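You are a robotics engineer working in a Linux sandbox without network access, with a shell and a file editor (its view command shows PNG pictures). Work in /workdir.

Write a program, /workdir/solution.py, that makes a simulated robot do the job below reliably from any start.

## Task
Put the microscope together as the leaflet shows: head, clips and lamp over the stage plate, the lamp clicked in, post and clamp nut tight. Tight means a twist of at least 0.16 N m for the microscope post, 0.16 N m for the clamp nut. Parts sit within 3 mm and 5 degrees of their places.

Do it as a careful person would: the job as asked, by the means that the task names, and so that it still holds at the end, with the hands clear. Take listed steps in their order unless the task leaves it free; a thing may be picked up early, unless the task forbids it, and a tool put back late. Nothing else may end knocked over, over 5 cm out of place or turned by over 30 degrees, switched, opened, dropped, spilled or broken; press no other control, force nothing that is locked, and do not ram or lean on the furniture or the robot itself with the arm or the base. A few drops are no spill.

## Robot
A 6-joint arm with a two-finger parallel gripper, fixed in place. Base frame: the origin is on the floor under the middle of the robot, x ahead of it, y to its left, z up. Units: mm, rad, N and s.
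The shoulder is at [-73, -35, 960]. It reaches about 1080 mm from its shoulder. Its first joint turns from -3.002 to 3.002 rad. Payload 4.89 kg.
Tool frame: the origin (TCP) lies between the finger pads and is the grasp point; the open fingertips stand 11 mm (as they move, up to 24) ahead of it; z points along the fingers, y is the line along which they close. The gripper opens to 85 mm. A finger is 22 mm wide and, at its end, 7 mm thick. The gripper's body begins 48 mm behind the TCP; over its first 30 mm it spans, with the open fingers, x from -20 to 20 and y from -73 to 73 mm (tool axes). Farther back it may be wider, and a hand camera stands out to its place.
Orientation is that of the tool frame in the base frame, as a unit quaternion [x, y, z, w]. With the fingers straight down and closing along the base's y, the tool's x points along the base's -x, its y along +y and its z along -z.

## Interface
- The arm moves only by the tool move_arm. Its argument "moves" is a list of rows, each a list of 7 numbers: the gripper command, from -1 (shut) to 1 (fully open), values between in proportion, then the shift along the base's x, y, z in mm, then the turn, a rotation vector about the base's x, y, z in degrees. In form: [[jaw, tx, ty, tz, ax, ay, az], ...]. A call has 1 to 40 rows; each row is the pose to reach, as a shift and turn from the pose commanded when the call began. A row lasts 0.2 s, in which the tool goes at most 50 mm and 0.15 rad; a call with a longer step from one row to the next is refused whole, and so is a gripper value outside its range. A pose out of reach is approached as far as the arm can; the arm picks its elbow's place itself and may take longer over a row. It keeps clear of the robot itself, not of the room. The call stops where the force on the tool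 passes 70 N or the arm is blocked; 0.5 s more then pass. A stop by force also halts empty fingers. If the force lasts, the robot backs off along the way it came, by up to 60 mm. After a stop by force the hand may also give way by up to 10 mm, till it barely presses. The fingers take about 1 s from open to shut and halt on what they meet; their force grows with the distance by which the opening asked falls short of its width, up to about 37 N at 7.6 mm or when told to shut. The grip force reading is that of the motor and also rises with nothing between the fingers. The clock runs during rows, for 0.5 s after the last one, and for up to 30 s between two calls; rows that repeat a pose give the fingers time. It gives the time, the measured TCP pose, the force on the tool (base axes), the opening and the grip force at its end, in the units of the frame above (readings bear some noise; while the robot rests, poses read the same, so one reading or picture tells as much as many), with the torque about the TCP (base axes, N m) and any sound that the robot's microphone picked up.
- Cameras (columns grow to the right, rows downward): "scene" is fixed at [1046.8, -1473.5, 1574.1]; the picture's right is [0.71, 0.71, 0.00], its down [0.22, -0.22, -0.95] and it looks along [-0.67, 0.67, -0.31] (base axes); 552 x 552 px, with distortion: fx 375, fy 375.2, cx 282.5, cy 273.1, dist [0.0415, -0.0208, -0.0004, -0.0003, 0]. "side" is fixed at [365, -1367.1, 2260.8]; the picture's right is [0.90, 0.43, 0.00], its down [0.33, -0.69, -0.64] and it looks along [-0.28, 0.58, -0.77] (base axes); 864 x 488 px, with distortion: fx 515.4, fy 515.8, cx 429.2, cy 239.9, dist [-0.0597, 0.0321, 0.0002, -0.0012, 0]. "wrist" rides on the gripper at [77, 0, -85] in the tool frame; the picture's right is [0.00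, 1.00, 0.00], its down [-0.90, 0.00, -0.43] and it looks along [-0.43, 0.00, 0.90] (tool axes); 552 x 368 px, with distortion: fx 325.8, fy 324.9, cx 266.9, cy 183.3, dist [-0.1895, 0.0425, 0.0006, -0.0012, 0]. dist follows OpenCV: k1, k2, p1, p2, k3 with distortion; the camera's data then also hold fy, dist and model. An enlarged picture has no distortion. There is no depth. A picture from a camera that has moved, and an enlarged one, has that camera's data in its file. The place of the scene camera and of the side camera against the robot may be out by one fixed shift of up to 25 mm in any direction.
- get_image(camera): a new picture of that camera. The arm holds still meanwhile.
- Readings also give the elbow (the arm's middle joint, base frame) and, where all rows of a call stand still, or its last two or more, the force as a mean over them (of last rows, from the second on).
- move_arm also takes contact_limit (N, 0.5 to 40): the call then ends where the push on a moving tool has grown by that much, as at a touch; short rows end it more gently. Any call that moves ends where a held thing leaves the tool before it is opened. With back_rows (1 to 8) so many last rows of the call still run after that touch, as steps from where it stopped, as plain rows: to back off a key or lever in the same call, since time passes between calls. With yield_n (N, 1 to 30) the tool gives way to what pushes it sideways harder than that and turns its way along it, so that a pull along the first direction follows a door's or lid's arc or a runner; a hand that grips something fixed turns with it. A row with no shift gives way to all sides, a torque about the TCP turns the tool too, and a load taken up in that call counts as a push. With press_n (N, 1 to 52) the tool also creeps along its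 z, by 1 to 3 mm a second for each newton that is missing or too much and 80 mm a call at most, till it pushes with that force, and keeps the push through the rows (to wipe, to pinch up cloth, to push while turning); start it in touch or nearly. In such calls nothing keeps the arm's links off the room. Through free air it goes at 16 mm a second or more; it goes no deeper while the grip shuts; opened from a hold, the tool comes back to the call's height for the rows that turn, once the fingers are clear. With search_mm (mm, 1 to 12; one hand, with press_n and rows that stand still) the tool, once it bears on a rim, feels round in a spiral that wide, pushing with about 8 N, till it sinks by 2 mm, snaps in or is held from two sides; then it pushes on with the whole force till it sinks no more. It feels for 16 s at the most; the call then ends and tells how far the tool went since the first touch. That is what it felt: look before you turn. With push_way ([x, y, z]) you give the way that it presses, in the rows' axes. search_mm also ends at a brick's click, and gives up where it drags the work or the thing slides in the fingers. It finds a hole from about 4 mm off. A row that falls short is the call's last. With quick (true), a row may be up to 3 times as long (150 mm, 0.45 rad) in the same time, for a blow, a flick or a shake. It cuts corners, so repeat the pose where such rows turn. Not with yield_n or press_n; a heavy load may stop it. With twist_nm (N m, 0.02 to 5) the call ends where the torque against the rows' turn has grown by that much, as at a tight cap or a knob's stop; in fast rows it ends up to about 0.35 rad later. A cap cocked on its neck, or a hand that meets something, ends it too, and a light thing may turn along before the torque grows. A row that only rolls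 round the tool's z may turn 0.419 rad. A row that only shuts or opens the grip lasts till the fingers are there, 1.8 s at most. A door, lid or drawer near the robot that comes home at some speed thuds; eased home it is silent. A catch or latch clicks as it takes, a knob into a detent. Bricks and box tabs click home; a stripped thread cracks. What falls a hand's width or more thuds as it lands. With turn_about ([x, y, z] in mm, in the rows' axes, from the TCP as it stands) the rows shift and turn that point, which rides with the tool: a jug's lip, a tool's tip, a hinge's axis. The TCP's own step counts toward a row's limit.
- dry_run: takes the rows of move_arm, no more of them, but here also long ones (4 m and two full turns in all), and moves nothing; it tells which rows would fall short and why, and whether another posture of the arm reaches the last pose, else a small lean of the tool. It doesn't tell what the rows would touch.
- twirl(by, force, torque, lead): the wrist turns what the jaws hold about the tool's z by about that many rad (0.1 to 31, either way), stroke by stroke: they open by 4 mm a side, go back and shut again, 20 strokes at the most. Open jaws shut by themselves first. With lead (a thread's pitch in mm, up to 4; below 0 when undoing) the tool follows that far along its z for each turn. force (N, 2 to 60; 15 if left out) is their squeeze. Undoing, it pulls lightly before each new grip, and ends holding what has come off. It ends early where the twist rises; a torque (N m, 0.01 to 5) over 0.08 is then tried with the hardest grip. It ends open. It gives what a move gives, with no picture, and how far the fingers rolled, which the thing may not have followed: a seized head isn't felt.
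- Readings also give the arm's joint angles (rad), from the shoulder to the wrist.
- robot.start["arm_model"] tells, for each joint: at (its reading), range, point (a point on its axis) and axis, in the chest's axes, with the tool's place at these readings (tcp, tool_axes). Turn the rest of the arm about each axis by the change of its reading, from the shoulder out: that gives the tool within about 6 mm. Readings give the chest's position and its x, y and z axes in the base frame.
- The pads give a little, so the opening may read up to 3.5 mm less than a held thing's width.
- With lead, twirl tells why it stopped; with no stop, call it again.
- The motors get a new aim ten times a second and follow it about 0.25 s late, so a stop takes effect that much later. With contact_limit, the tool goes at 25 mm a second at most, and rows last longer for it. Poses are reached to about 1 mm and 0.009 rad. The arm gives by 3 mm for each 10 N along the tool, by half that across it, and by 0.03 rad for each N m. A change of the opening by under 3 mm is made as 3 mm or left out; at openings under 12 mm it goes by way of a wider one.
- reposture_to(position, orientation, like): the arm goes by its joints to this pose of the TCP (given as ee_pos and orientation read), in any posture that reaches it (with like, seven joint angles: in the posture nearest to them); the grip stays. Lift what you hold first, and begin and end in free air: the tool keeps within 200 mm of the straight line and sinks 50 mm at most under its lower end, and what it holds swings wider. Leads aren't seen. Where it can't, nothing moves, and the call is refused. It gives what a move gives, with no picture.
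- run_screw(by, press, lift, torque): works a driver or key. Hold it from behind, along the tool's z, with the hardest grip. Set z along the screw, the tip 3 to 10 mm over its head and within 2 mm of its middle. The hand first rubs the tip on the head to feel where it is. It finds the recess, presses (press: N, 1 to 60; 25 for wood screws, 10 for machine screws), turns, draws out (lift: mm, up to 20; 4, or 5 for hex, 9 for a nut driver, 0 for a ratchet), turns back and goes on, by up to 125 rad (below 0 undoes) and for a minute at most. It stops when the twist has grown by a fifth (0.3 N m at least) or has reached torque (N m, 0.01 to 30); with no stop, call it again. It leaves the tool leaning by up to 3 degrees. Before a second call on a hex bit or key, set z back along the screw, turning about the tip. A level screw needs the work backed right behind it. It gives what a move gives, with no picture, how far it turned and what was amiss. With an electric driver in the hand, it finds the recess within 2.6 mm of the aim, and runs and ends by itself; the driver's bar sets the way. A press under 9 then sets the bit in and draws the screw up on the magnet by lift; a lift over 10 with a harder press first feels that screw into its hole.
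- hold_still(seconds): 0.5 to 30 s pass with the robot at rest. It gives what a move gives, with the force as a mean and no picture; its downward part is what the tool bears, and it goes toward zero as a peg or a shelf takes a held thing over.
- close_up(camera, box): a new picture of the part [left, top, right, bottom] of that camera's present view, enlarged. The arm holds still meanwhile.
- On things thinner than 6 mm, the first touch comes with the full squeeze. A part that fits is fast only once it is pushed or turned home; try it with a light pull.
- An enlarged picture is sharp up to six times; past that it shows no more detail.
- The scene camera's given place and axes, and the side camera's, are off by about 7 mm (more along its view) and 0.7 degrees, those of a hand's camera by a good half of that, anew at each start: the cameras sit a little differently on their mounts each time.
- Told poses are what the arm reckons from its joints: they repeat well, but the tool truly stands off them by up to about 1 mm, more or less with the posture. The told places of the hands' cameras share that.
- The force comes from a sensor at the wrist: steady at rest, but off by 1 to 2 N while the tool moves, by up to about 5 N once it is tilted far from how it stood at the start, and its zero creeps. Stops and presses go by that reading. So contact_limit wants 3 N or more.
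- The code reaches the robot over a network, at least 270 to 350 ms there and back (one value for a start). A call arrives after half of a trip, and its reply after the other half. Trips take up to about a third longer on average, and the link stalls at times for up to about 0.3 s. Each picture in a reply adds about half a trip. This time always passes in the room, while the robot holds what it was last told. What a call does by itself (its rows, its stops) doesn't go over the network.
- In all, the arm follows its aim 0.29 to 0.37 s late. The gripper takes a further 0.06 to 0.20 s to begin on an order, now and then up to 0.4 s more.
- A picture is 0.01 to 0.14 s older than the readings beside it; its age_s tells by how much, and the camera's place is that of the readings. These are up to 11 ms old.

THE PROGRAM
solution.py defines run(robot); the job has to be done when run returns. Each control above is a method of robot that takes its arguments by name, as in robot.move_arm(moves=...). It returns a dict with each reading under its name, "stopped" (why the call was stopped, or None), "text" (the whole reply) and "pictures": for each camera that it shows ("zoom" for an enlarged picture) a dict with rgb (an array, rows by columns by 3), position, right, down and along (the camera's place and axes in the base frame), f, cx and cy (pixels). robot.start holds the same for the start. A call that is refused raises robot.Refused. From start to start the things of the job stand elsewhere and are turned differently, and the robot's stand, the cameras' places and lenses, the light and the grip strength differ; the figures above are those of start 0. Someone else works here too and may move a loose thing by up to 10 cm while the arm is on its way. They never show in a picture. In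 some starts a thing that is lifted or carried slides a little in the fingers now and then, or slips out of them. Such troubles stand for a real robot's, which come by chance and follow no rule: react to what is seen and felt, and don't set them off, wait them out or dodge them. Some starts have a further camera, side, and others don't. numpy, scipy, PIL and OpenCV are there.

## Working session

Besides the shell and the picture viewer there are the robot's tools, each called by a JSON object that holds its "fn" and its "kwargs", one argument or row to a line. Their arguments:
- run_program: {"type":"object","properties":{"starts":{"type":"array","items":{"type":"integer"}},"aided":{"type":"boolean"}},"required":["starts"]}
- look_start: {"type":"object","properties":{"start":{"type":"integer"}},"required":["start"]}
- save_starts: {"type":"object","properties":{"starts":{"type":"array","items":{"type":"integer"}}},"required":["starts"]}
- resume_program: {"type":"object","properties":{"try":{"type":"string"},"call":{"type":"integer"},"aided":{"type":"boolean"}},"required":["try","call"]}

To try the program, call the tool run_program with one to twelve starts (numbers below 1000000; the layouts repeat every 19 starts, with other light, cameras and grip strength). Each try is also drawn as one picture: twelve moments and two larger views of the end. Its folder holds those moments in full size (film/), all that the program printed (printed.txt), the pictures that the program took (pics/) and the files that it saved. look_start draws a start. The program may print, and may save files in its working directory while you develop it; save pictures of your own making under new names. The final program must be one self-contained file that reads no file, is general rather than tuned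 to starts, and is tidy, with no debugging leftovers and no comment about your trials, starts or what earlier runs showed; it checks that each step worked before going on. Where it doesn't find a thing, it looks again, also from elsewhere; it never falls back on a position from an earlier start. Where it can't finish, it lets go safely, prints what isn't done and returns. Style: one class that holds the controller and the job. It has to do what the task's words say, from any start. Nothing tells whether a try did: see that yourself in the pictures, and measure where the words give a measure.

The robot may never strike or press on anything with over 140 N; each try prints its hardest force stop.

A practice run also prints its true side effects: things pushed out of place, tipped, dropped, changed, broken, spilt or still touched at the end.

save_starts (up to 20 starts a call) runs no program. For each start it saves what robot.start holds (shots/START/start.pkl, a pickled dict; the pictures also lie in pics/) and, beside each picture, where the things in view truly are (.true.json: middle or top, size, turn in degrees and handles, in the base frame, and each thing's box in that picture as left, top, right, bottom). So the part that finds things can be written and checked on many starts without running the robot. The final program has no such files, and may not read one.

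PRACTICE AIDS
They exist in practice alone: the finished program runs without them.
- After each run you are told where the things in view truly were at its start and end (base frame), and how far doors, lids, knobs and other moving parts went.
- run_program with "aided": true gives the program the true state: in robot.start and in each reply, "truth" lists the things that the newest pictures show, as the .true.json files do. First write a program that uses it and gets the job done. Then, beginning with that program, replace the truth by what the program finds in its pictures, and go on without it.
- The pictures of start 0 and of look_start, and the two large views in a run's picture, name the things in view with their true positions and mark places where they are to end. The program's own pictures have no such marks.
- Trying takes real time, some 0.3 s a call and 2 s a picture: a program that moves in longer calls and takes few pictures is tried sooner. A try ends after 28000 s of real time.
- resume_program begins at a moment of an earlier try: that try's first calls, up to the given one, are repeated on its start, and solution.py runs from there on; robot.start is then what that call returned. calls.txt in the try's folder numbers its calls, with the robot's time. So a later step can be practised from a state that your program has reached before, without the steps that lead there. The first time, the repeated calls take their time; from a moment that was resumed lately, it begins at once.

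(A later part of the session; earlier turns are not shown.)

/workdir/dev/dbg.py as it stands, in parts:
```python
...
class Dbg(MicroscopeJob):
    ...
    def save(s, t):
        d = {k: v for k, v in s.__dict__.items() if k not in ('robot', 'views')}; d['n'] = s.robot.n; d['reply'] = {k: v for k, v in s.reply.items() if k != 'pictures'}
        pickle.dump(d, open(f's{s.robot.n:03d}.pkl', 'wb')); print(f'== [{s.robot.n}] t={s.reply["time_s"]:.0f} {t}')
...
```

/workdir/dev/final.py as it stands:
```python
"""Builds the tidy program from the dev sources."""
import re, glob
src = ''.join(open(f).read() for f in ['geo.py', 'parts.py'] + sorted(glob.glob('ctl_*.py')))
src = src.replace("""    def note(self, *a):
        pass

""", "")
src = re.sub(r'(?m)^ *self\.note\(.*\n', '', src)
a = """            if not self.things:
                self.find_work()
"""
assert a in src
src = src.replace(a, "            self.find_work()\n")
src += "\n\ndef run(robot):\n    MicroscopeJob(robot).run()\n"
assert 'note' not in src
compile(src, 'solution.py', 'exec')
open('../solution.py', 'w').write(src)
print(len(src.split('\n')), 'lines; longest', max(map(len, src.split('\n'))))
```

{"fn": "resume_program", "kwargs": {
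  "try": "067_start270",
  "call": 69
}}

```text
start 270: the program ran to its end; ended at 476 s after 113 calls; force stops 0; side effects: none; picture: runs/071_start270/film.png
truly, at the start (base frame, mm): round stage plate middle [264.0, 801.0, 754.0], turned -34.0 degrees; stage clip middle [192.0, 737.0, 758.0], turned -34.0 degrees; stage clip middle [230.0, 711.0, 758.0], turned -34.0 degrees; stop ring middle [178.0, 793.0, 750.0], turned 131.0 degrees; focus arm middle [105.0, 861.0, 764.0], turned -34.0 degrees; microscope head middle [518.0, 338.0, 797.0], turned 20.0 degrees; eyepiece middle [380.0, 435.0, 766.0], turned -50.0 degrees; eyepiece middle [519.0, 454.0, 766.0], turned -49.0 degrees; spot lamp middle [449.0, 460.0, 752.0], turned -12.0 degrees; microscope post middle [203.0, 855.0, 811.0], turned -34.0 degrees; clamp nut middle [132.0, 750.0, 753.0], turned -34.0 degrees; microscope foot middle [357.0, 626.0, 759.0], turned -45.0 degrees
truly, at the end (base frame, mm): round stage plate middle [339.0, 608.0, 762.0], turned -68.0 degrees; stage clip middle [339.0, 637.0, 763.0], turned -46.0 degrees; stage clip middle [230.0, 711.0, 758.0], turned -34.0 degrees; stop ring middle [179.0, 793.0, 750.0], turned 131.0 degrees; focus arm middle [105.0, 861.0, 764.0], turned -34.0 degrees; microscope head middle [518.0, 338.0, 797.0], turned 20.0 degrees; eyepiece middle [380.0, 435.0, 766.0], turned -50.0 degrees; eyepiece middle [519.0, 454.0, 766.0], turned -49.0 degrees; spot lamp middle [449.0, 460.0, 752.0], turned -12.0 degrees; microscope post middle [203.0, 855.0, 811.0], turned -34.0 degrees; clamp nut middle [132.0, 749.0, 753.0], turned -34.0 degrees; microscope foot middle [357.0, 626.0, 759.0], turned -45.0 degrees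; microscope leaflet middle [559.0, 796.0, 873.0], turned -49.0 degrees; blue parts tray middle [168.0, 812.0, 748.0], turned -34.0 degrees; blue parts tray middle [477.0, 406.0, 748.0], turned -50.0 degrees
```

```bash
cd /workdir; cp dev/bak12/solution.py solution.py; d=$(ls -d runs/* | tail -1); echo $d; cut -c1-150 $d/log.txt
```

```text
runs/071_start270
[73] foot foot 0.98 [-1.   0.4 -0. ] [-0.  0. -0.] at [356.9 625.8 758.6] tilt 0
[79] search clip 1 0.38  at [296.5 758.7 749.6] tilt 90
[89] measure clip 1 0.71 [-1.2 -0.2  0.1] [ 2.1 12.  -9.3] at [296.9 758.7 753.6] tilt 102
[89] plan clip 1 floor cost 5.3 lean (12 8) w 1 held 10.5 play 6 6
[92] before clip 1 0.83 [-0.5  0.   0.3] [ 0.3 -1.1 -1.2] at [296.5 758.9 754.5] tilt 101
[93] down clip 1 0.00 [-0.1 -0.3 -0.2] [ 0.4 -0.  -0.2] F=[0.1 0.2 0.8]
[95] shut clip 1 0.64 [-1.4 -0.4  3.5] [ -0.4 -11.6  -1.9] w=1.3
[98] grasp clip 1 0.60 [-1.  -0.3  1.9] [ 0.1 -3.8 -1. ] w=1.3
[99] touch clip 1 -2.53 [ 2.5 -0.4  0.1] [0.1 0.  0.1] F=[-0.5  0.4 -0.4]
[112] measure clip 1 0.64 [-1.5  0.7 -0.2] [ 1.  -0.5 -1.8] at [192.9 722.1 749.4] tilt 90
[112] plan clip 1 floor cost 7.6 lean (45 21) w 12 held 2.5 play 6 6
[115] before clip 1 0.82 [-0.9 -0.3  9.9] [3.  0.  3.1] at [197.7 729.5 749.4] tilt 90
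[116] down clip 1 0.00 [-0.5  0.7  0.9] [-0.1 -0.   0. ] F=[-1.2  0.6 -3.8]
[118] shut clip 1 0.87 [0.2 0.4 0.4] [-0.5 -2.7  4.8] w=3.8
[121] grasp clip 1 0.94 [ 1.   0.3 -0.4] [-0.5 -0.5  5.2] w=3.8
[122] touch clip 1 1.00 [-0.7 -0.  -0.8] [-0.1 -0.4 -0. ] F=[-1.1  1.1  3.1]
[129] measure clip 1 0.72 [-4.  -2.9  4.9] [-6.7 22.6 12.7] at [194.9 720.7 752.3] tilt 171
[129] plan clip 1 floor cost 3.2 lean (2 5) w 12 held 5.5 play 6 6
[132] before clip 1 0.89 [0.1 0.1 0.1] [ 0.6  1.  -0.2] at [194.8 720.7 752.4] tilt 171
[133] down clip 1 0.00 [ 0.6 -0.3  0.1] [ 0.  -0.2  0.1] F=[-0.1 -0.3 -0.3]
[135] shut clip 1 0.93 [ 1.  -0.5 -2.7] [0.  0.8 0.1] w=3.8
[138] grasp clip 1 0.80 [ 0.8 -0.4 -2.9] [-0.   0.8  0.1] w=3.8
[139] touch clip 1 1.79 [-0.2  0.5 -1.7] [-0.2 -0.3 -0.1] F=[-0.2  0.4  0.4]
[146] measure clip 1 0.79 [0.6 0.1 2.5] [ 1.9 -1.4 -6.3] at [427.  386.8 752. ] tilt 169
[146] plan clip 1 flip cost 6.0 lean (27 58) w 12 held 6.5 play 3.5 6
[149] before clip 1 0.74 [ 0.4 -0.1 -0.2] [11.3 -0.2 -0.7] at [426.4 386.3 755.9] tilt 177
[150] down clip 1 0.00 [-0.3  0.1  0.2] [-0.1 -0.1 -0.2] F=[-0.6  0.3  2.6]
[152] shut clip 1 0.75 [-1.   0.   2.5] [-0.1  4.2 -0.1] w=12.2
[155] grasp clip 1 0.72 [ 0.4  0.1 -0. ] [-0.   0.4  0.1] w=12.2
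[156] flipped clip 1 0.00 [-0.1 -0.4 -1.4] [ 0.1 -0.1  0.2] F=[-1.  -0.1  1.9]
[163] measure clip 1 0.80 [-0.5 -5.8  1.8] [0.8 0.6 0.2] at [200.2 725.6 749.5] tilt 17
[163] plan clip 1 goal cost 3.3 lean (9 8) w 12 held 7.5 play 6 6
[166] before clip 1 0.92 [-0.3  0.  -0.5] [ 0.7 -0.1  0.2] at [200.2 725.3 748.8] tilt 18
[167] down clip 1 0.00 [ 0.1 -0.6  0. ] [-0.3 -0.2  0.2] F=[-0.8  0.1  0.5]
[169] shut clip 1 0.85 [-0.4  0.3  0.3] [-0.1 -0.5  1.2] w=12.2
[172] grasp clip 1 0.82 [ 0.1  0.1 -0.6] [-0.2 -1.8 -0.4] w=12.2
[173] base foot 0.99 [ 0.2 -0.3 -0. ] [ 0.   0.  -0.1] at [356.8 625.5 758.6] tilt 0
[174] touch clip 1 0.04 [ 0.3 -0.   0. ] [-0.2 -0.2  0.1] F=[-0.5  0.1  2.6]
[181] measure clip 1 0.86 GOAL [-0.1  0.2 -0.5] [-0.9 -0.3 -0.5]
(5, 0)
```

```bash
cd /workdir/dev; python3 final.py; diff bak12/solution.py ../solution.py; mkdir -p bak13; cp geo.py parts.py ctl_*.py ../solution.py bak13/; python3 -m pyflakes ../solution.py 2>&1 | head
```

```text
1841 lines; longest 120
877,879c877,886
<         x, y, z = apply(inv(self.things['foot']) @ T, CLOUDS[kind]).T
<         sunk = np.mean((z < -27) | (z < -7) & (np.abs(x) < 57) & (np.abs(y) < 82))
<         return T, support * (sunk < 0.1)
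---
>         cloud = apply(T, CLOUDS[kind])
>         x, y, z = apply(inv(self.things['foot']), cloud).T
>         if np.mean((z < -27) | (z < -7) & (np.abs(x) < 57) & (np.abs(y) < 82)) >= 0.1:
>             return T, 0.0
>         lowest = cloud[z.argmin()]
>         sunk = self.ground(lowest) - lowest[2]
>         if sunk > 1.3 and support > 0.4:  # chrome mirrors the floor, and so may seem farther off than it is
>             T = fit(SHAPES[kind], pose(sunk * Z) @ T, views, others, (2, 1.2, 0.7, 0.4), (5, 5, 0.01, 0.2, 0.2, 5),
>                     pivot=MIDDLES[kind])[0]
>         return T, support
1148,1149c1155,1156
<     def ground(self, T):
<         """The height of what lies under T: a tray's floor or the bench."""
---
>     def ground(self, point, margin=0):
>         """The height of what lies under a point: a tray's floor, if one is within margin, or the bench."""
1151c1158
<         return self.floor + 4 * any(np.all(np.abs((inv(P) @ T)[:2, 3]) < [155, 120]) for P in trays)
---
>         return self.floor + 4 * any(np.all(np.abs(apply(inv(P), point)[:2]) - margin < [137, 102]) for P in trays)
1312c1319
<         return min(ahead, (opened[:, 2].min() - self.ground(T)) / -T[2, 2]) - 1.3 / -T[2, 2]
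---
>         return min(ahead, (opened[:, 2].min() - self.ground(T[:3, 3], 18)) / -T[2, 2]) - 1.3 / -T[2, 2]
1520c1527,1528
<         if in_sight and (support < 0.4 or apart(kind, T, move['take'])[0] > 4.5):
---
>         shift, sight = apply(T, MIDDLES[kind]) - self.middle(name), unit(self.middle(name) - view['T'][:3, 3])
>         if in_sight and (support < 0.4 or np.linalg.norm(np.cross(shift, sight)) > 4):
1756c1764
<         while moves < 14 and mishaps < 10:
---
>         while moves < 16 and mishaps < 14:
python3.13: No module named pyflakes
```

{"fn": "run_program", "kwargs": {
  "starts": [282,283,284,285,286,287,288,289,290,291,292,293]
}}

```text
start 282: the program ran to its end; ended at 1297 s after 454 calls; force stops 0; side effects: none; picture: runs/072_start282/film.png
truly, at the start (base frame, mm): round stage plate middle [620.0, 495.0, 754.0], turned -90.0 degrees; stage clip middle [534.0, 518.0, 758.0], turned -73.0 degrees; stage clip middle [526.0, 472.0, 758.0], turned -90.0 degrees; stop ring middle [560.0, 575.0, 750.0], turned -90.0 degrees; focus arm middle [579.0, 660.0, 764.0], turned -90.0 degrees; microscope head middle [599.0, 42.0, 797.0], turned -100.0 degrees; eyepiece middle [535.0, 195.0, 766.0], turned -100.0 degrees; eyepiece middle [505.0, 41.0, 766.0], turned -12.0 degrees; spot lamp middle [647.0, 107.0, 753.0], turned -106.0 degrees; microscope post middle [630.0, 575.0, 811.0], turned -90.0 degrees; clamp nut middle [503.0, 575.0, 753.0], turned -90.0 degrees; microscope foot middle [595.0, 340.0, 759.0], turned -90.0 degrees
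truly, at the end (base frame, mm): round stage plate middle [570.0, 340.0, 762.0], turned -152.0 degrees; stage clip middle [590.0, 319.0, 763.0], turned -90.0 degrees; stage clip middle [590.0, 361.0, 763.0], turned -91.0 degrees; stop ring middle [653.0, 340.0, 842.0], turned -122.0 degrees; focus arm middle [606.0, 339.0, 868.0], turned -90.0 degrees; microscope head middle [570.0, 339.0, 889.0], turned -89.0 degrees; eyepiece middle [555.0, 367.0, 937.0], turned -100.0 degrees; eyepiece middle [556.0, 311.0, 937.0], turned -12.0 degrees; spot lamp middle [609.0, 303.0, 788.0], turned -91.0 degrees; microscope post middle [653.0, 340.0, 833.0], turned -104.0 degrees; clamp nut middle [653.0, 340.0, 897.0], turned -2.0 degrees; microscope foot middle [595.0, 340.0, 759.0], turned -90.0 degrees; microscope leaflet middle [874.0, 289.0, 873.0], turned -108.0 degrees; blue parts tray middle [575.0, 580.0, 748.0], turned -90.0 degrees; blue parts tray middle [575.0, 102.0, 748.0], turned -100.0 degrees
The microscope is assembled.

start 283: the program ran to its end; ended at 1366 s after 497 calls; force stops 0; side effects: none; picture: runs/072_start283/film.png
truly, at the start (base frame, mm): round stage plate middle [200.0, 831.0, 754.0], turned -48.0 degrees; stage clip middle [115.0, 785.0, 758.0], turned -48.0 degrees; stage clip middle [146.0, 751.0, 758.0], turned -48.0 degrees; stop ring middle [102.0, 850.0, 750.0], turned -48.0 degrees; focus arm middle [60.0, 927.0, 764.0], turned -48.0 degrees; microscope head middle [501.0, 493.0, 797.0], turned -32.0 degrees; eyepiece middle [335.0, 492.0, 766.0], turned -32.0 degrees; eyepiece middle [416.0, 502.0, 766.0], turned -141.0 degrees; spot lamp middle [466.0, 431.0, 752.0], turned 79.0 degrees; microscope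 post middle [154.0, 897.0, 811.0], turned -48.0 degrees; clamp nut middle [60.0, 812.0, 753.0], turned -48.0 degrees; blue parts tray middle [436.0, 493.0, 748.0], turned -32.0 degrees
truly, at the end (base frame, mm): round stage plate middle [269.0, 678.0, 762.0], turned -62.0 degrees; stage clip middle [298.0, 678.0, 763.0], turned -45.0 degrees; stage clip middle [268.0, 708.0, 763.0], turned -46.0 degrees; stop ring middle [328.0, 737.0, 842.0], turned -69.0 degrees; focus arm middle [295.0, 703.0, 868.0], turned -44.0 degrees; microscope head middle [269.0, 678.0, 889.0], turned -44.0 degrees; eyepiece middle [240.0, 687.0, 937.0], turned -30.0 degrees; eyepiece middle [280.0, 648.0, 937.0], turned -137.0 degrees; spot lamp middle [323.0, 680.0, 788.0], turned -45.0 degrees; microscope post middle [327.0, 737.0, 833.0], turned -62.0 degrees; clamp nut middle [327.0, 737.0, 897.0], turned -171.0 degrees; microscope foot middle [286.0, 696.0, 759.0], turned -45.0 degrees; microscope leaflet middle [446.0, 925.0, 873.0], turned -46.0 degrees; blue parts tray middle [110.0, 864.0, 748.0], turned -48.0 degrees; blue parts tray middle [436.0, 493.0, 748.0], turned -32.0 degrees
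truly, parts that move: brown mailer front wall turns from 90 (shut) to 0 (open) degrees: 0 at the start, 0 to 0 on the way, 0 at the end
arm: it slipped out of the fingers
The microscope is assembled.

start 284: the program ran to its end; ended at 1356 s after 471 calls; force stops 0; side effects: none; picture: runs/072_start284/film.png
truly, at the start (base frame, mm): round stage plate middle [187.0, 751.0, 754.0], turned -42.0 degrees; stage clip middle [107.0, 697.0, 758.0], turned -42.0 degrees; stage clip middle [141.0, 666.0, 758.0], turned -42.0 degrees; stop ring middle [89.0, 788.0, 750.0], turned -130.0 degrees; focus arm middle [38.0, 832.0, 764.0], turned -42.0 degrees; microscope head middle [450.0, 365.0, 797.0], turned 147.0 degrees; eyepiece middle [320.0, 457.0, 766.0], turned -50.0 degrees; eyepiece middle [336.0, 408.0, 766.0], turned -61.0 degrees; spot lamp middle [440.0, 471.0, 752.0], turned 109.0 degrees; microscope post middle [134.0, 813.0, 811.0], turned -42.0 degrees; clamp nut middle [75.0, 737.0, 753.0], turned 131.0 degrees; blue parts tray middle [417.0, 428.0, 748.0], turned -50.0 degrees; microscope foot middle [286.0, 626.0, 759.0], turned -45.0 degrees
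truly, at the end (base frame, mm): round stage plate middle [268.0, 608.0, 762.0], turned -44.0 degrees; stage clip middle [268.0, 637.0, 763.0], turned -45.0 degrees; stage clip middle [298.0, 607.0, 763.0], turned -45.0 degrees; stop ring middle [327.0, 667.0, 842.0], turned -149.0 degrees; focus arm middle [294.0, 634.0, 868.0], turned -45.0 degrees; microscope head middle [268.0, 608.0, 889.0], turned -45.0 degrees; eyepiece middle [278.0, 579.0, 937.0], turned -36.0 degrees; eyepiece middle [239.0, 618.0, 937.0], turned -82.0 degrees; spot lamp middle [322.0, 610.0, 788.0], turned -47.0 degrees; microscope post middle [327.0, 667.0, 833.0], turned -78.0 degrees; clamp nut middle [327.0, 667.0, 897.0], turned -16.0 degrees; microscope foot middle [286.0, 626.0, 759.0], turned -45.0 degrees; microscope leaflet middle [493.0, 830.0, 873.0], turned -31.0 degrees; blue parts tray middle [94.0, 775.0, 748.0], turned -42.0 degrees; blue parts tray middle [417.0, 428.0, 748.0], turned -50.0 degrees
The microscope is assembled.

start 285: the program ran to its end; ended at 1330 s after 460 calls; force stops 0; side effects: none; picture: runs/072_start285/film.png
truly, at the start (base frame, mm): round stage plate middle [187.0, 823.0, 754.0], turned -47.0 degrees; stage clip middle [103.0, 776.0, 758.0], turned -47.0 degrees; stop ring middle [89.0, 841.0, 750.0], turned -47.0 degrees; focus arm middle [46.0, 917.0, 764.0], turned -47.0 degrees; microscope head middle [438.0, 439.0, 797.0], turned -87.0 degrees; eyepiece middle [350.0, 553.0, 766.0], turned -46.0 degrees; eyepiece middle [395.0, 506.0, 766.0], turned -46.0 degrees; spot lamp middle [421.0, 542.0, 752.0], turned -84.0 degrees; microscope post middle [140.0, 888.0, 811.0], turned -47.0 degrees; clamp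 nut middle [47.0, 802.0, 753.0], turned -47.0 degrees
truly, at the end (base frame, mm): round stage plate middle [268.0, 679.0, 762.0], turned -62.0 degrees; stage clip middle [268.0, 708.0, 763.0], turned -45.0 degrees; stage clip middle [297.0, 678.0, 763.0], turned -45.0 degrees; stop ring middle [328.0, 737.0, 842.0], turned -69.0 degrees; focus arm middle [295.0, 704.0, 868.0], turned -44.0 degrees; microscope head middle [269.0, 677.0, 889.0], turned -44.0 degrees; eyepiece middle [239.0, 686.0, 937.0], turned -47.0 degrees; eyepiece middle [280.0, 647.0, 937.0], turned -74.0 degrees; spot lamp middle [323.0, 680.0, 788.0], turned -44.0 degrees; microscope post middle [327.0, 737.0, 833.0], turned -61.0 degrees; clamp nut middle [327.0, 737.0, 897.0], turned -160.0 degrees; microscope foot middle [286.0, 697.0, 759.0], turned -45.0 degrees; microscope leaflet middle [502.0, 890.0, 873.0], turned -49.0 degrees; blue parts tray middle [96.0, 855.0, 748.0], turned -47.0 degrees; blue parts tray middle [448.0, 530.0, 748.0], turned -46.0 degrees
lamp: it slipped out of the fingers
The microscope is assembled.

start 286: the program ran to its end; ended at 1238 s after 436 calls; force stops 0; side effects: none; picture: runs/072_start286/film.png
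truly, at the start (base frame, mm): round stage plate middle [163.0, 791.0, 754.0], turned -49.0 degrees; stage clip middle [53.0, 727.0, 749.0], turned -11.0 degrees; stage clip middle [106.0, 713.0, 758.0], turned -49.0 degrees; stop ring middle [65.0, 813.0, 750.0], turned -49.0 degrees; focus arm middle [25.0, 890.0, 764.0], turned -49.0 degrees; microscope head middle [479.0, 458.0, 797.0], turned -53.0 degrees; eyepiece middle [324.0, 515.0, 766.0], turned -53.0 degrees; eyepiece middle [393.0, 401.0, 766.0], turned -138.0 degrees; spot lamp middle [446.0, 542.0, 752.0], turned -92.0 degrees; microscope post middle [118.0, 858.0, 811.0], turned -49.0 degrees; clamp nut middle [22.0, 776.0, 753.0], turned -49.0 degrees; blue parts tray middle [419.0, 481.0, 748.0], turned -53.0 degrees; microscope foot middle [251.0, 661.0, 759.0], turned -45.0 degrees; microscope leaflet middle [485.0, 807.0, 873.0], turned -45.0 degrees
truly, at the end (base frame, mm): round stage plate middle [234.0, 643.0, 762.0], turned -59.0 degrees; stage clip middle [262.0, 643.0, 763.0], turned -45.0 degrees; stage clip middle [232.0, 673.0, 763.0], turned -46.0 degrees; stop ring middle [292.0, 702.0, 842.0], turned -61.0 degrees; focus arm middle [259.0, 669.0, 868.0], turned -45.0 degrees; microscope head middle [233.0, 643.0, 889.0], turned -46.0 degrees; eyepiece middle [203.0, 653.0, 937.0], turned -50.0 degrees; eyepiece middle [243.0, 613.0, 937.0], turned -138.0 degrees; spot lamp middle [287.0, 645.0, 788.0], turned -45.0 degrees; microscope post middle [292.0, 702.0, 833.0], turned -64.0 degrees; clamp nut middle [292.0, 702.0, 897.0], turned -156.0 degrees; microscope foot middle [251.0, 661.0, 759.0], turned -45.0 degrees; microscope leaflet middle [485.0, 807.0, 873.0], turned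 -45.0 degrees; blue parts tray middle [73.0, 827.0, 748.0], turned -49.0 degrees; blue parts tray middle [419.0, 481.0, 748.0], turned -53.0 degrees
The microscope is assembled.

start 287: the program ran to its end; ended at 1374 s after 480 calls; force stops 0; side effects: none; picture: runs/072_start287/film.png
truly, at the start (base frame, mm): round stage plate middle [265.0, 682.0, 754.0], turned -45.0 degrees; stage clip middle [182.0, 632.0, 758.0], turned -45.0 degrees; stage clip middle [215.0, 600.0, 758.0], turned -45.0 degrees; stop ring middle [166.0, 696.0, 750.0], turned -45.0 degrees; focus arm middle [120.0, 771.0, 764.0], turned -45.0 degrees; microscope head middle [570.0, 419.0, 797.0], turned -170.0 degrees; eyepiece middle [418.0, 393.0, 766.0], turned -44.0 degrees; eyepiece middle [539.0, 313.0, 766.0], turned 71.0 degrees; spot lamp middle [501.0, 462.0, 783.0], turned -44.0 degrees; microscope post middle [216.0, 746.0, 811.0], turned -45.0 degrees; clamp nut middle [126.0, 656.0, 753.0], turned -45.0 degrees; blue parts tray middle [173.0, 711.0, 748.0], turned -45.0 degrees; microscope foot middle [357.0, 555.0, 759.0], turned -45.0 degrees
truly, at the end (base frame, mm): round stage plate middle [339.0, 537.0, 762.0], turned -77.0 degrees; stage clip middle [368.0, 537.0, 763.0], turned -45.0 degrees; stage clip middle [339.0, 566.0, 763.0], turned -44.0 degrees; stop ring middle [397.0, 596.0, 842.0], turned -79.0 degrees; focus arm middle [365.0, 563.0, 868.0], turned -44.0 degrees; microscope head middle [340.0, 536.0, 889.0], turned -44.0 degrees; eyepiece middle [310.0, 546.0, 937.0], turned -20.0 degrees; eyepiece middle [350.0, 507.0, 937.0], turned 102.0 degrees; spot lamp middle [393.0, 540.0, 788.0], turned -45.0 degrees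; microscope post middle [398.0, 597.0, 833.0], turned -62.0 degrees; clamp nut middle [398.0, 596.0, 897.0], turned 178.0 degrees; microscope foot middle [357.0, 555.0, 759.0], turned -45.0 degrees; blue parts tray middle [517.0, 374.0, 748.0], turned -44.0 degrees; microscope leaflet middle [584.0, 747.0, 873.0], turned -48.0 degrees; blue parts tray middle [173.0, 711.0, 748.0], turned -45.0 degrees
The microscope is assembled.

start 288: the program ran to its end; ended at 1245 s after 440 calls; force stops 0; side effects: none; picture: runs/072_start288/film.png
truly, at the start (base frame, mm): round stage plate middle [269.0, 690.0, 754.0], turned -48.0 degrees; stage clip middle [152.0, 630.0, 752.0], turned -53.0 degrees; stop ring middle [171.0, 710.0, 750.0], turned -48.0 degrees; focus arm middle [129.0, 787.0, 764.0], turned -48.0 degrees; microscope head middle [569.0, 359.0, 797.0], turned -52.0 degrees; eyepiece middle [413.0, 414.0, 766.0], turned -52.0 degrees; eyepiece middle [453.0, 363.0, 766.0], turned -52.0 degrees; spot lamp middle [486.0, 437.0, 752.0], turned -114.0 degrees; microscope post middle [223.0, 757.0, 811.0], turned -48.0 degrees; clamp nut middle [128.0, 673.0, 753.0], turned -48.0 degrees; blue parts tray middle [509.0, 381.0, 748.0], turned -52.0 degrees; microscope foot middle [357.0, 555.0, 759.0], turned -45.0 degrees
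truly, at the end (base frame, mm): round stage plate middle [339.0, 537.0, 762.0], turned -91.0 degrees; stage clip middle [368.0, 536.0, 763.0], turned -46.0 degrees; stop ring middle [398.0, 596.0, 842.0], turned -61.0 degrees; focus arm middle [366.0, 562.0, 868.0], turned -44.0 degrees; microscope head middle [341.0, 536.0, 889.0], turned -45.0 degrees; eyepiece middle [350.0, 506.0, 937.0], turned -34.0 degrees; eyepiece middle [311.0, 545.0, 937.0], turned -30.0 degrees; spot lamp middle [393.0, 539.0, 788.0], turned -45.0 degrees; microscope post middle [398.0, 596.0, 833.0], turned -63.0 degrees; clamp nut middle [398.0, 596.0, 897.0], turned -164.0 degrees; microscope foot middle [357.0, 555.0, 759.0], turned -45.0 degrees; microscope leaflet middle [594.0, 736.0, 873.0], turned -54.0 degrees; blue parts tray middle [509.0, 381.0, 748.0], turned -52.0 degrees; blue parts tray middle [179.0, 724.0, 748.0], turned -48.0 degrees
truly, parts that move: brown mailer front wall turns from 90 (shut) to 0 (open) degrees: 0 at the start, 0 to 0 on the way, 0 at the end; brown mailer right front ear turns from 90 (shut) to 0 (open) degrees: -0 at the start, -0 to -0 on the way, -0 at the end
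The microscope is assembled.

start 289: the program ran to its end; ended at 1192 s after 437 calls; force stops 0; side effects: none; picture: runs/072_start289/film.png
truly, at the start (base frame, mm): round stage plate middle [264.0, 801.0, 754.0], turned -34.0 degrees; stage clip middle [192.0, 737.0, 758.0], turned -34.0 degrees; stage clip middle [230.0, 711.0, 758.0], turned -34.0 degrees; stop ring middle [178.0, 793.0, 750.0], turned 131.0 degrees; focus arm middle [105.0, 861.0, 764.0], turned -34.0 degrees; microscope head middle [518.0, 338.0, 797.0], turned 20.0 degrees; eyepiece middle [380.0, 435.0, 766.0], turned -50.0 degrees; eyepiece middle [519.0, 454.0, 766.0], turned -49.0 degrees; spot lamp middle [449.0, 460.0, 752.0], turned -12.0 degrees; microscope post middle [203.0, 855.0, 811.0], turned -34.0 degrees; clamp nut middle [132.0, 750.0, 753.0], turned -34.0 degrees; microscope foot middle [357.0, 626.0, 759.0], turned -45.0 degrees; blue parts tray middle [477.0, 406.0, 748.0], turned -50.0 degrees; microscope leaflet middle [559.0, 796.0, 873.0], turned -49.0 degrees
truly, at the end (base frame, mm): round stage plate middle [339.0, 608.0, 762.0], turned -49.0 degrees; stage clip middle [339.0, 637.0, 763.0], turned -45.0 degrees; stage clip middle [368.0, 608.0, 763.0], turned -45.0 degrees; stop ring middle [398.0, 667.0, 842.0], turned 102.0 degrees; focus arm middle [365.0, 634.0, 868.0], turned -45.0 degrees; microscope head middle [339.0, 608.0, 889.0], turned -45.0 degrees; eyepiece middle [309.0, 618.0, 937.0], turned -43.0 degrees; eyepiece middle [349.0, 579.0, 937.0], turned -39.0 degrees; spot lamp middle [393.0, 610.0, 788.0], turned -45.0 degrees; microscope post middle [398.0, 667.0, 833.0], turned -49.0 degrees; clamp nut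 middle [398.0, 667.0, 897.0], turned 170.0 degrees; microscope foot middle [357.0, 626.0, 759.0], turned -45.0 degrees; microscope leaflet middle [559.0, 796.0, 873.0], turned -49.0 degrees; blue parts tray middle [477.0, 406.0, 748.0], turned -50.0 degrees
The microscope is assembled.

start 290: the program ran to its end; ended at 1183 s after 423 calls; force stops 0; side effects: none; picture: runs/072_start290/film.png
truly, at the start (base frame, mm): round stage plate middle [232.0, 797.0, 754.0], turned -47.0 degrees; stage clip middle [127.0, 721.0, 752.0], turned -36.0 degrees; stage clip middle [179.0, 716.0, 758.0], turned -47.0 degrees; stop ring middle [134.0, 815.0, 750.0], turned -47.0 degrees; focus arm middle [91.0, 891.0, 764.0], turned -47.0 degrees; microscope head middle [525.0, 447.0, 797.0], turned -39.0 degrees; eyepiece middle [360.0, 466.0, 766.0], turned -39.0 degrees; eyepiece middle [467.0, 415.0, 766.0], turned 51.0 degrees; spot lamp middle [430.0, 528.0, 752.0], turned -130.0 degrees; microscope post middle [185.0, 863.0, 811.0], turned -47.0 degrees; clamp nut middle [92.0, 776.0, 753.0], turned -47.0 degrees; microscope foot middle [322.0, 661.0, 759.0], turned -45.0 degrees; blue parts tray middle [461.0, 455.0, 748.0], turned -39.0 degrees; blue parts tray middle [142.0, 829.0, 748.0], turned -47.0 degrees
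truly, at the end (base frame, mm): round stage plate middle [304.0, 644.0, 762.0], turned -75.0 degrees; stage clip middle [333.0, 643.0, 763.0], turned -44.0 degrees; stage clip middle [303.0, 672.0, 763.0], turned -45.0 degrees; stop ring middle [363.0, 702.0, 842.0], turned -79.0 degrees; focus arm middle [329.0, 669.0, 868.0], turned -46.0 degrees; microscope head middle [303.0, 644.0, 889.0], turned -46.0 degrees; eyepiece middle [274.0, 654.0, 937.0], turned -34.0 degrees; eyepiece middle [313.0, 614.0, 937.0], turned 56.0 degrees; spot lamp middle [358.0, 645.0, 788.0], turned -45.0 degrees; microscope post middle [363.0, 702.0, 833.0], turned -78.0 degrees; clamp nut middle [363.0, 702.0, 897.0], turned -169.0 degrees; microscope foot middle [322.0, 661.0, 759.0], turned -45.0 degrees; blue parts tray middle [461.0, 455.0, 748.0], turned -39.0 degrees; microscope leaflet middle [467.0, 910.0, 873.0], turned -35.0 degrees
The microscope is assembled.

start 291: the program ran to its end; ended at 1332 s after 481 calls; force stops 0; side effects: none; picture: runs/072_start291/film.png
truly, at the start (base frame, mm): round stage plate middle [547.0, 449.0, 754.0], turned -104.0 degrees; stage clip middle [462.0, 495.0, 758.0], turned -104.0 degrees; stage clip middle [451.0, 450.0, 758.0], turned -104.0 degrees; stop ring middle [509.0, 542.0, 750.0], turned -104.0 degrees; focus arm middle [550.0, 619.0, 764.0], turned -104.0 degrees; microscope head middle [570.0, 65.0, 797.0], turned 105.0 degrees; eyepiece middle [438.0, 100.0, 766.0], turned -76.0 degrees; eyepiece middle [502.0, 78.0, 766.0], turned 113.0 degrees; spot lamp middle [484.0, -6.0, 752.0], turned -165.0 degrees; microscope post middle [577.0, 524.0, 811.0], turned -104.0 degrees; clamp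 nut middle [454.0, 556.0, 753.0], turned -104.0 degrees
truly, at the end (base frame, mm): round stage plate middle [520.0, 290.0, 762.0], turned -84.0 degrees; stage clip middle [541.0, 269.0, 763.0], turned -90.0 degrees; stage clip middle [540.0, 311.0, 763.0], turned -90.0 degrees; stop ring middle [603.0, 290.0, 842.0], turned -147.0 degrees; focus arm middle [556.0, 290.0, 868.0], turned -90.0 degrees; microscope head middle [520.0, 290.0, 889.0], turned -90.0 degrees; eyepiece middle [506.0, 318.0, 937.0], turned -79.0 degrees; eyepiece middle [506.0, 262.0, 937.0], turned 127.0 degrees; spot lamp middle [559.0, 253.0, 788.0], turned -89.0 degrees; microscope post middle [603.0, 290.0, 833.0], turned -127.0 degrees; clamp nut middle [603.0, 290.0, 897.0], turned 177.0 degrees; microscope foot middle [545.0, 290.0, 759.0], turned -90.0 degrees; microscope leaflet middle [806.0, 287.0, 873.0], turned -84.0 degrees; blue parts tray middle [512.0, 31.0, 748.0], turned -76.0 degrees; blue parts tray middle [525.0, 543.0, 748.0], turned -104.0 degrees
nut: it has been moved
The microscope is assembled.

start 292: the program ran to its end; ended at 1355 s after 473 calls; force stops 0; side effects: none; picture: runs/072_start292/film.png
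truly, at the start (base frame, mm): round stage plate middle [265.0, 753.0, 754.0], turned -45.0 degrees; stage clip middle [182.0, 703.0, 758.0], turned -45.0 degrees; stage clip middle [215.0, 670.0, 758.0], turned -45.0 degrees; stop ring middle [157.0, 789.0, 750.0], turned -134.0 degrees; focus arm middle [120.0, 841.0, 764.0], turned -45.0 degrees; microscope head middle [518.0, 354.0, 797.0], turned 82.0 degrees; eyepiece middle [402.0, 469.0, 766.0], turned -52.0 degrees; eyepiece middle [453.0, 449.0, 766.0], turned -32.0 degrees; spot lamp middle [502.0, 501.0, 753.0], turned -9.0 degrees; microscope post middle [216.0, 817.0, 811.0], turned -45.0 degrees; clamp nut middle [126.0, 727.0, 753.0], turned -45.0 degrees; blue parts tray middle [173.0, 781.0, 748.0], turned -45.0 degrees; microscope foot middle [357.0, 626.0, 759.0], turned -45.0 degrees
truly, at the end (base frame, mm): round stage plate middle [340.0, 608.0, 762.0], turned -143.0 degrees; stage clip middle [368.0, 608.0, 763.0], turned -46.0 degrees; stage clip middle [339.0, 637.0, 763.0], turned -45.0 degrees; stop ring middle [398.0, 667.0, 842.0], turned 150.0 degrees; focus arm middle [365.0, 633.0, 868.0], turned -44.0 degrees; microscope head middle [340.0, 607.0, 889.0], turned -44.0 degrees; eyepiece middle [310.0, 616.0, 937.0], turned -46.0 degrees; eyepiece middle [350.0, 577.0, 937.0], turned -30.0 degrees; spot lamp middle [393.0, 610.0, 788.0], turned -46.0 degrees; microscope post middle [398.0, 667.0, 833.0], turned -62.0 degrees; clamp nut middle [398.0, 667.0, 897.0], turned -167.0 degrees; microscope foot middle [357.0, 626.0, 759.0], turned -45.0 degrees; microscope leaflet middle [536.0, 865.0, 873.0], turned -27.0 degrees; blue parts tray middle [498.0, 435.0, 748.0], turned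 -52.0 degrees; blue parts tray middle [173.0, 781.0, 748.0], turned -45.0 degrees
plate: it does not go into its place
The microscope is assembled.

start 293: the program ran to its end; ended at 1229 s after 435 calls; force stops 0; side effects: none; picture: runs/072_start293/film.png
truly, at the start (base frame, mm): round stage plate middle [231.0, 720.0, 754.0], turned -43.0 degrees; stage clip middle [149.0, 667.0, 758.0], turned -43.0 degrees; stage clip middle [183.0, 636.0, 758.0], turned -43.0 degrees; stop ring middle [141.0, 717.0, 750.0], turned 132.0 degrees; focus arm middle [83.0, 804.0, 764.0], turned -43.0 degrees; microscope head middle [501.0, 344.0, 797.0], turned 65.0 degrees; eyepiece middle [382.0, 427.0, 766.0], turned -41.0 degrees; eyepiece middle [414.0, 391.0, 766.0], turned 132.0 degrees; spot lamp middle [450.0, 445.0, 752.0], turned 149.0 degrees; microscope post middle [180.0, 782.0, 811.0], turned -43.0 degrees; clamp nut middle [92.0, 690.0, 753.0], turned -43.0 degrees; microscope foot middle [322.0, 590.0, 759.0], turned -45.0 degrees; blue parts tray middle [482.0, 414.0, 748.0], turned -41.0 degrees
truly, at the end (base frame, mm): round stage plate middle [304.0, 573.0, 762.0], turned -60.0 degrees; stage clip middle [303.0, 602.0, 763.0], turned -46.0 degrees; stage clip middle [333.0, 572.0, 763.0], turned -45.0 degrees; stop ring middle [363.0, 631.0, 842.0], turned 103.0 degrees; focus arm middle [329.0, 598.0, 868.0], turned -46.0 degrees; microscope head middle [303.0, 573.0, 889.0], turned -46.0 degrees; eyepiece middle [274.0, 584.0, 937.0], turned 10.0 degrees; eyepiece middle [312.0, 544.0, 937.0], turned 146.0 degrees; spot lamp middle [358.0, 574.0, 788.0], turned -45.0 degrees; microscope post middle [363.0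, 631.0, 833.0], turned -71.0 degrees; clamp nut middle [363.0, 631.0, 897.0], turned -172.0 degrees; microscope foot middle [322.0, 590.0, 759.0], turned -45.0 degrees; microscope leaflet middle [447.0, 824.0, 873.0], turned -51.0 degrees; blue parts tray middle [482.0, 414.0, 748.0], turned -41.0 degrees; blue parts tray middle [138.0, 746.0, 748.0], turned -43.0 degrees
truly, parts that move: brown mailer front wall turns from 90 (shut) to 0 (open) degrees: 0 at the start, 0 to 0 on the way, 0 at the end; brown mailer right front ear turns from 90 (shut) to 0 (open) degrees: -0 at the start, -0 to -0 on the way, -0 at the end
The microscope is assembled.
```

```bash
cd /workdir; cat > /tmp/m3.py <<'E'
import sys, glob, os
from PIL import Image, ImageDraw
run=sys.argv[1]
ds=sorted(glob.glob(f'/workdir/runs/{run}_start*'))
W,H=300,200; M=Image.new('RGB',(W*6,H*((len(ds)+1)//2)))
for i,d in enumerate(ds):
    fs=sorted(glob.glob(d+'/pics/*_zoom.png'),key=lambda f:int(os.path.basename(f).split('_')[0]))[-3:]
    for k,f in enumerate(fs):
        im=Image.open(f).convert('RGB').resize((W,H),Image.LANCZOS); ImageDraw.Draw(im).text((3,3),d[-3:],fill=(255,0,0)); M.paste(im,(W*((i%2)*3+k),H*(i//2)))
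M.save('/workdir/pics/m3.png')
E
python3 /tmp/m3.py 072; python3 - <<'E'
import glob,os
from PIL import Image
fs=sorted(glob.glob('/workdir/runs/072_start288/pics/*_zoom.png'),key=lambda f:int(os.path.basename(f).split('_')[0]))[-4:]
M=Image.new('RGB',(1104,736))
for i,f in enumerate(fs): M.paste(Image.open(f).convert('RGB').resize((552,368)),(552*(i%2),368*(i//2)))
M.save('/workdir/pics/m2.png')
E
```

```text
(no output)
```

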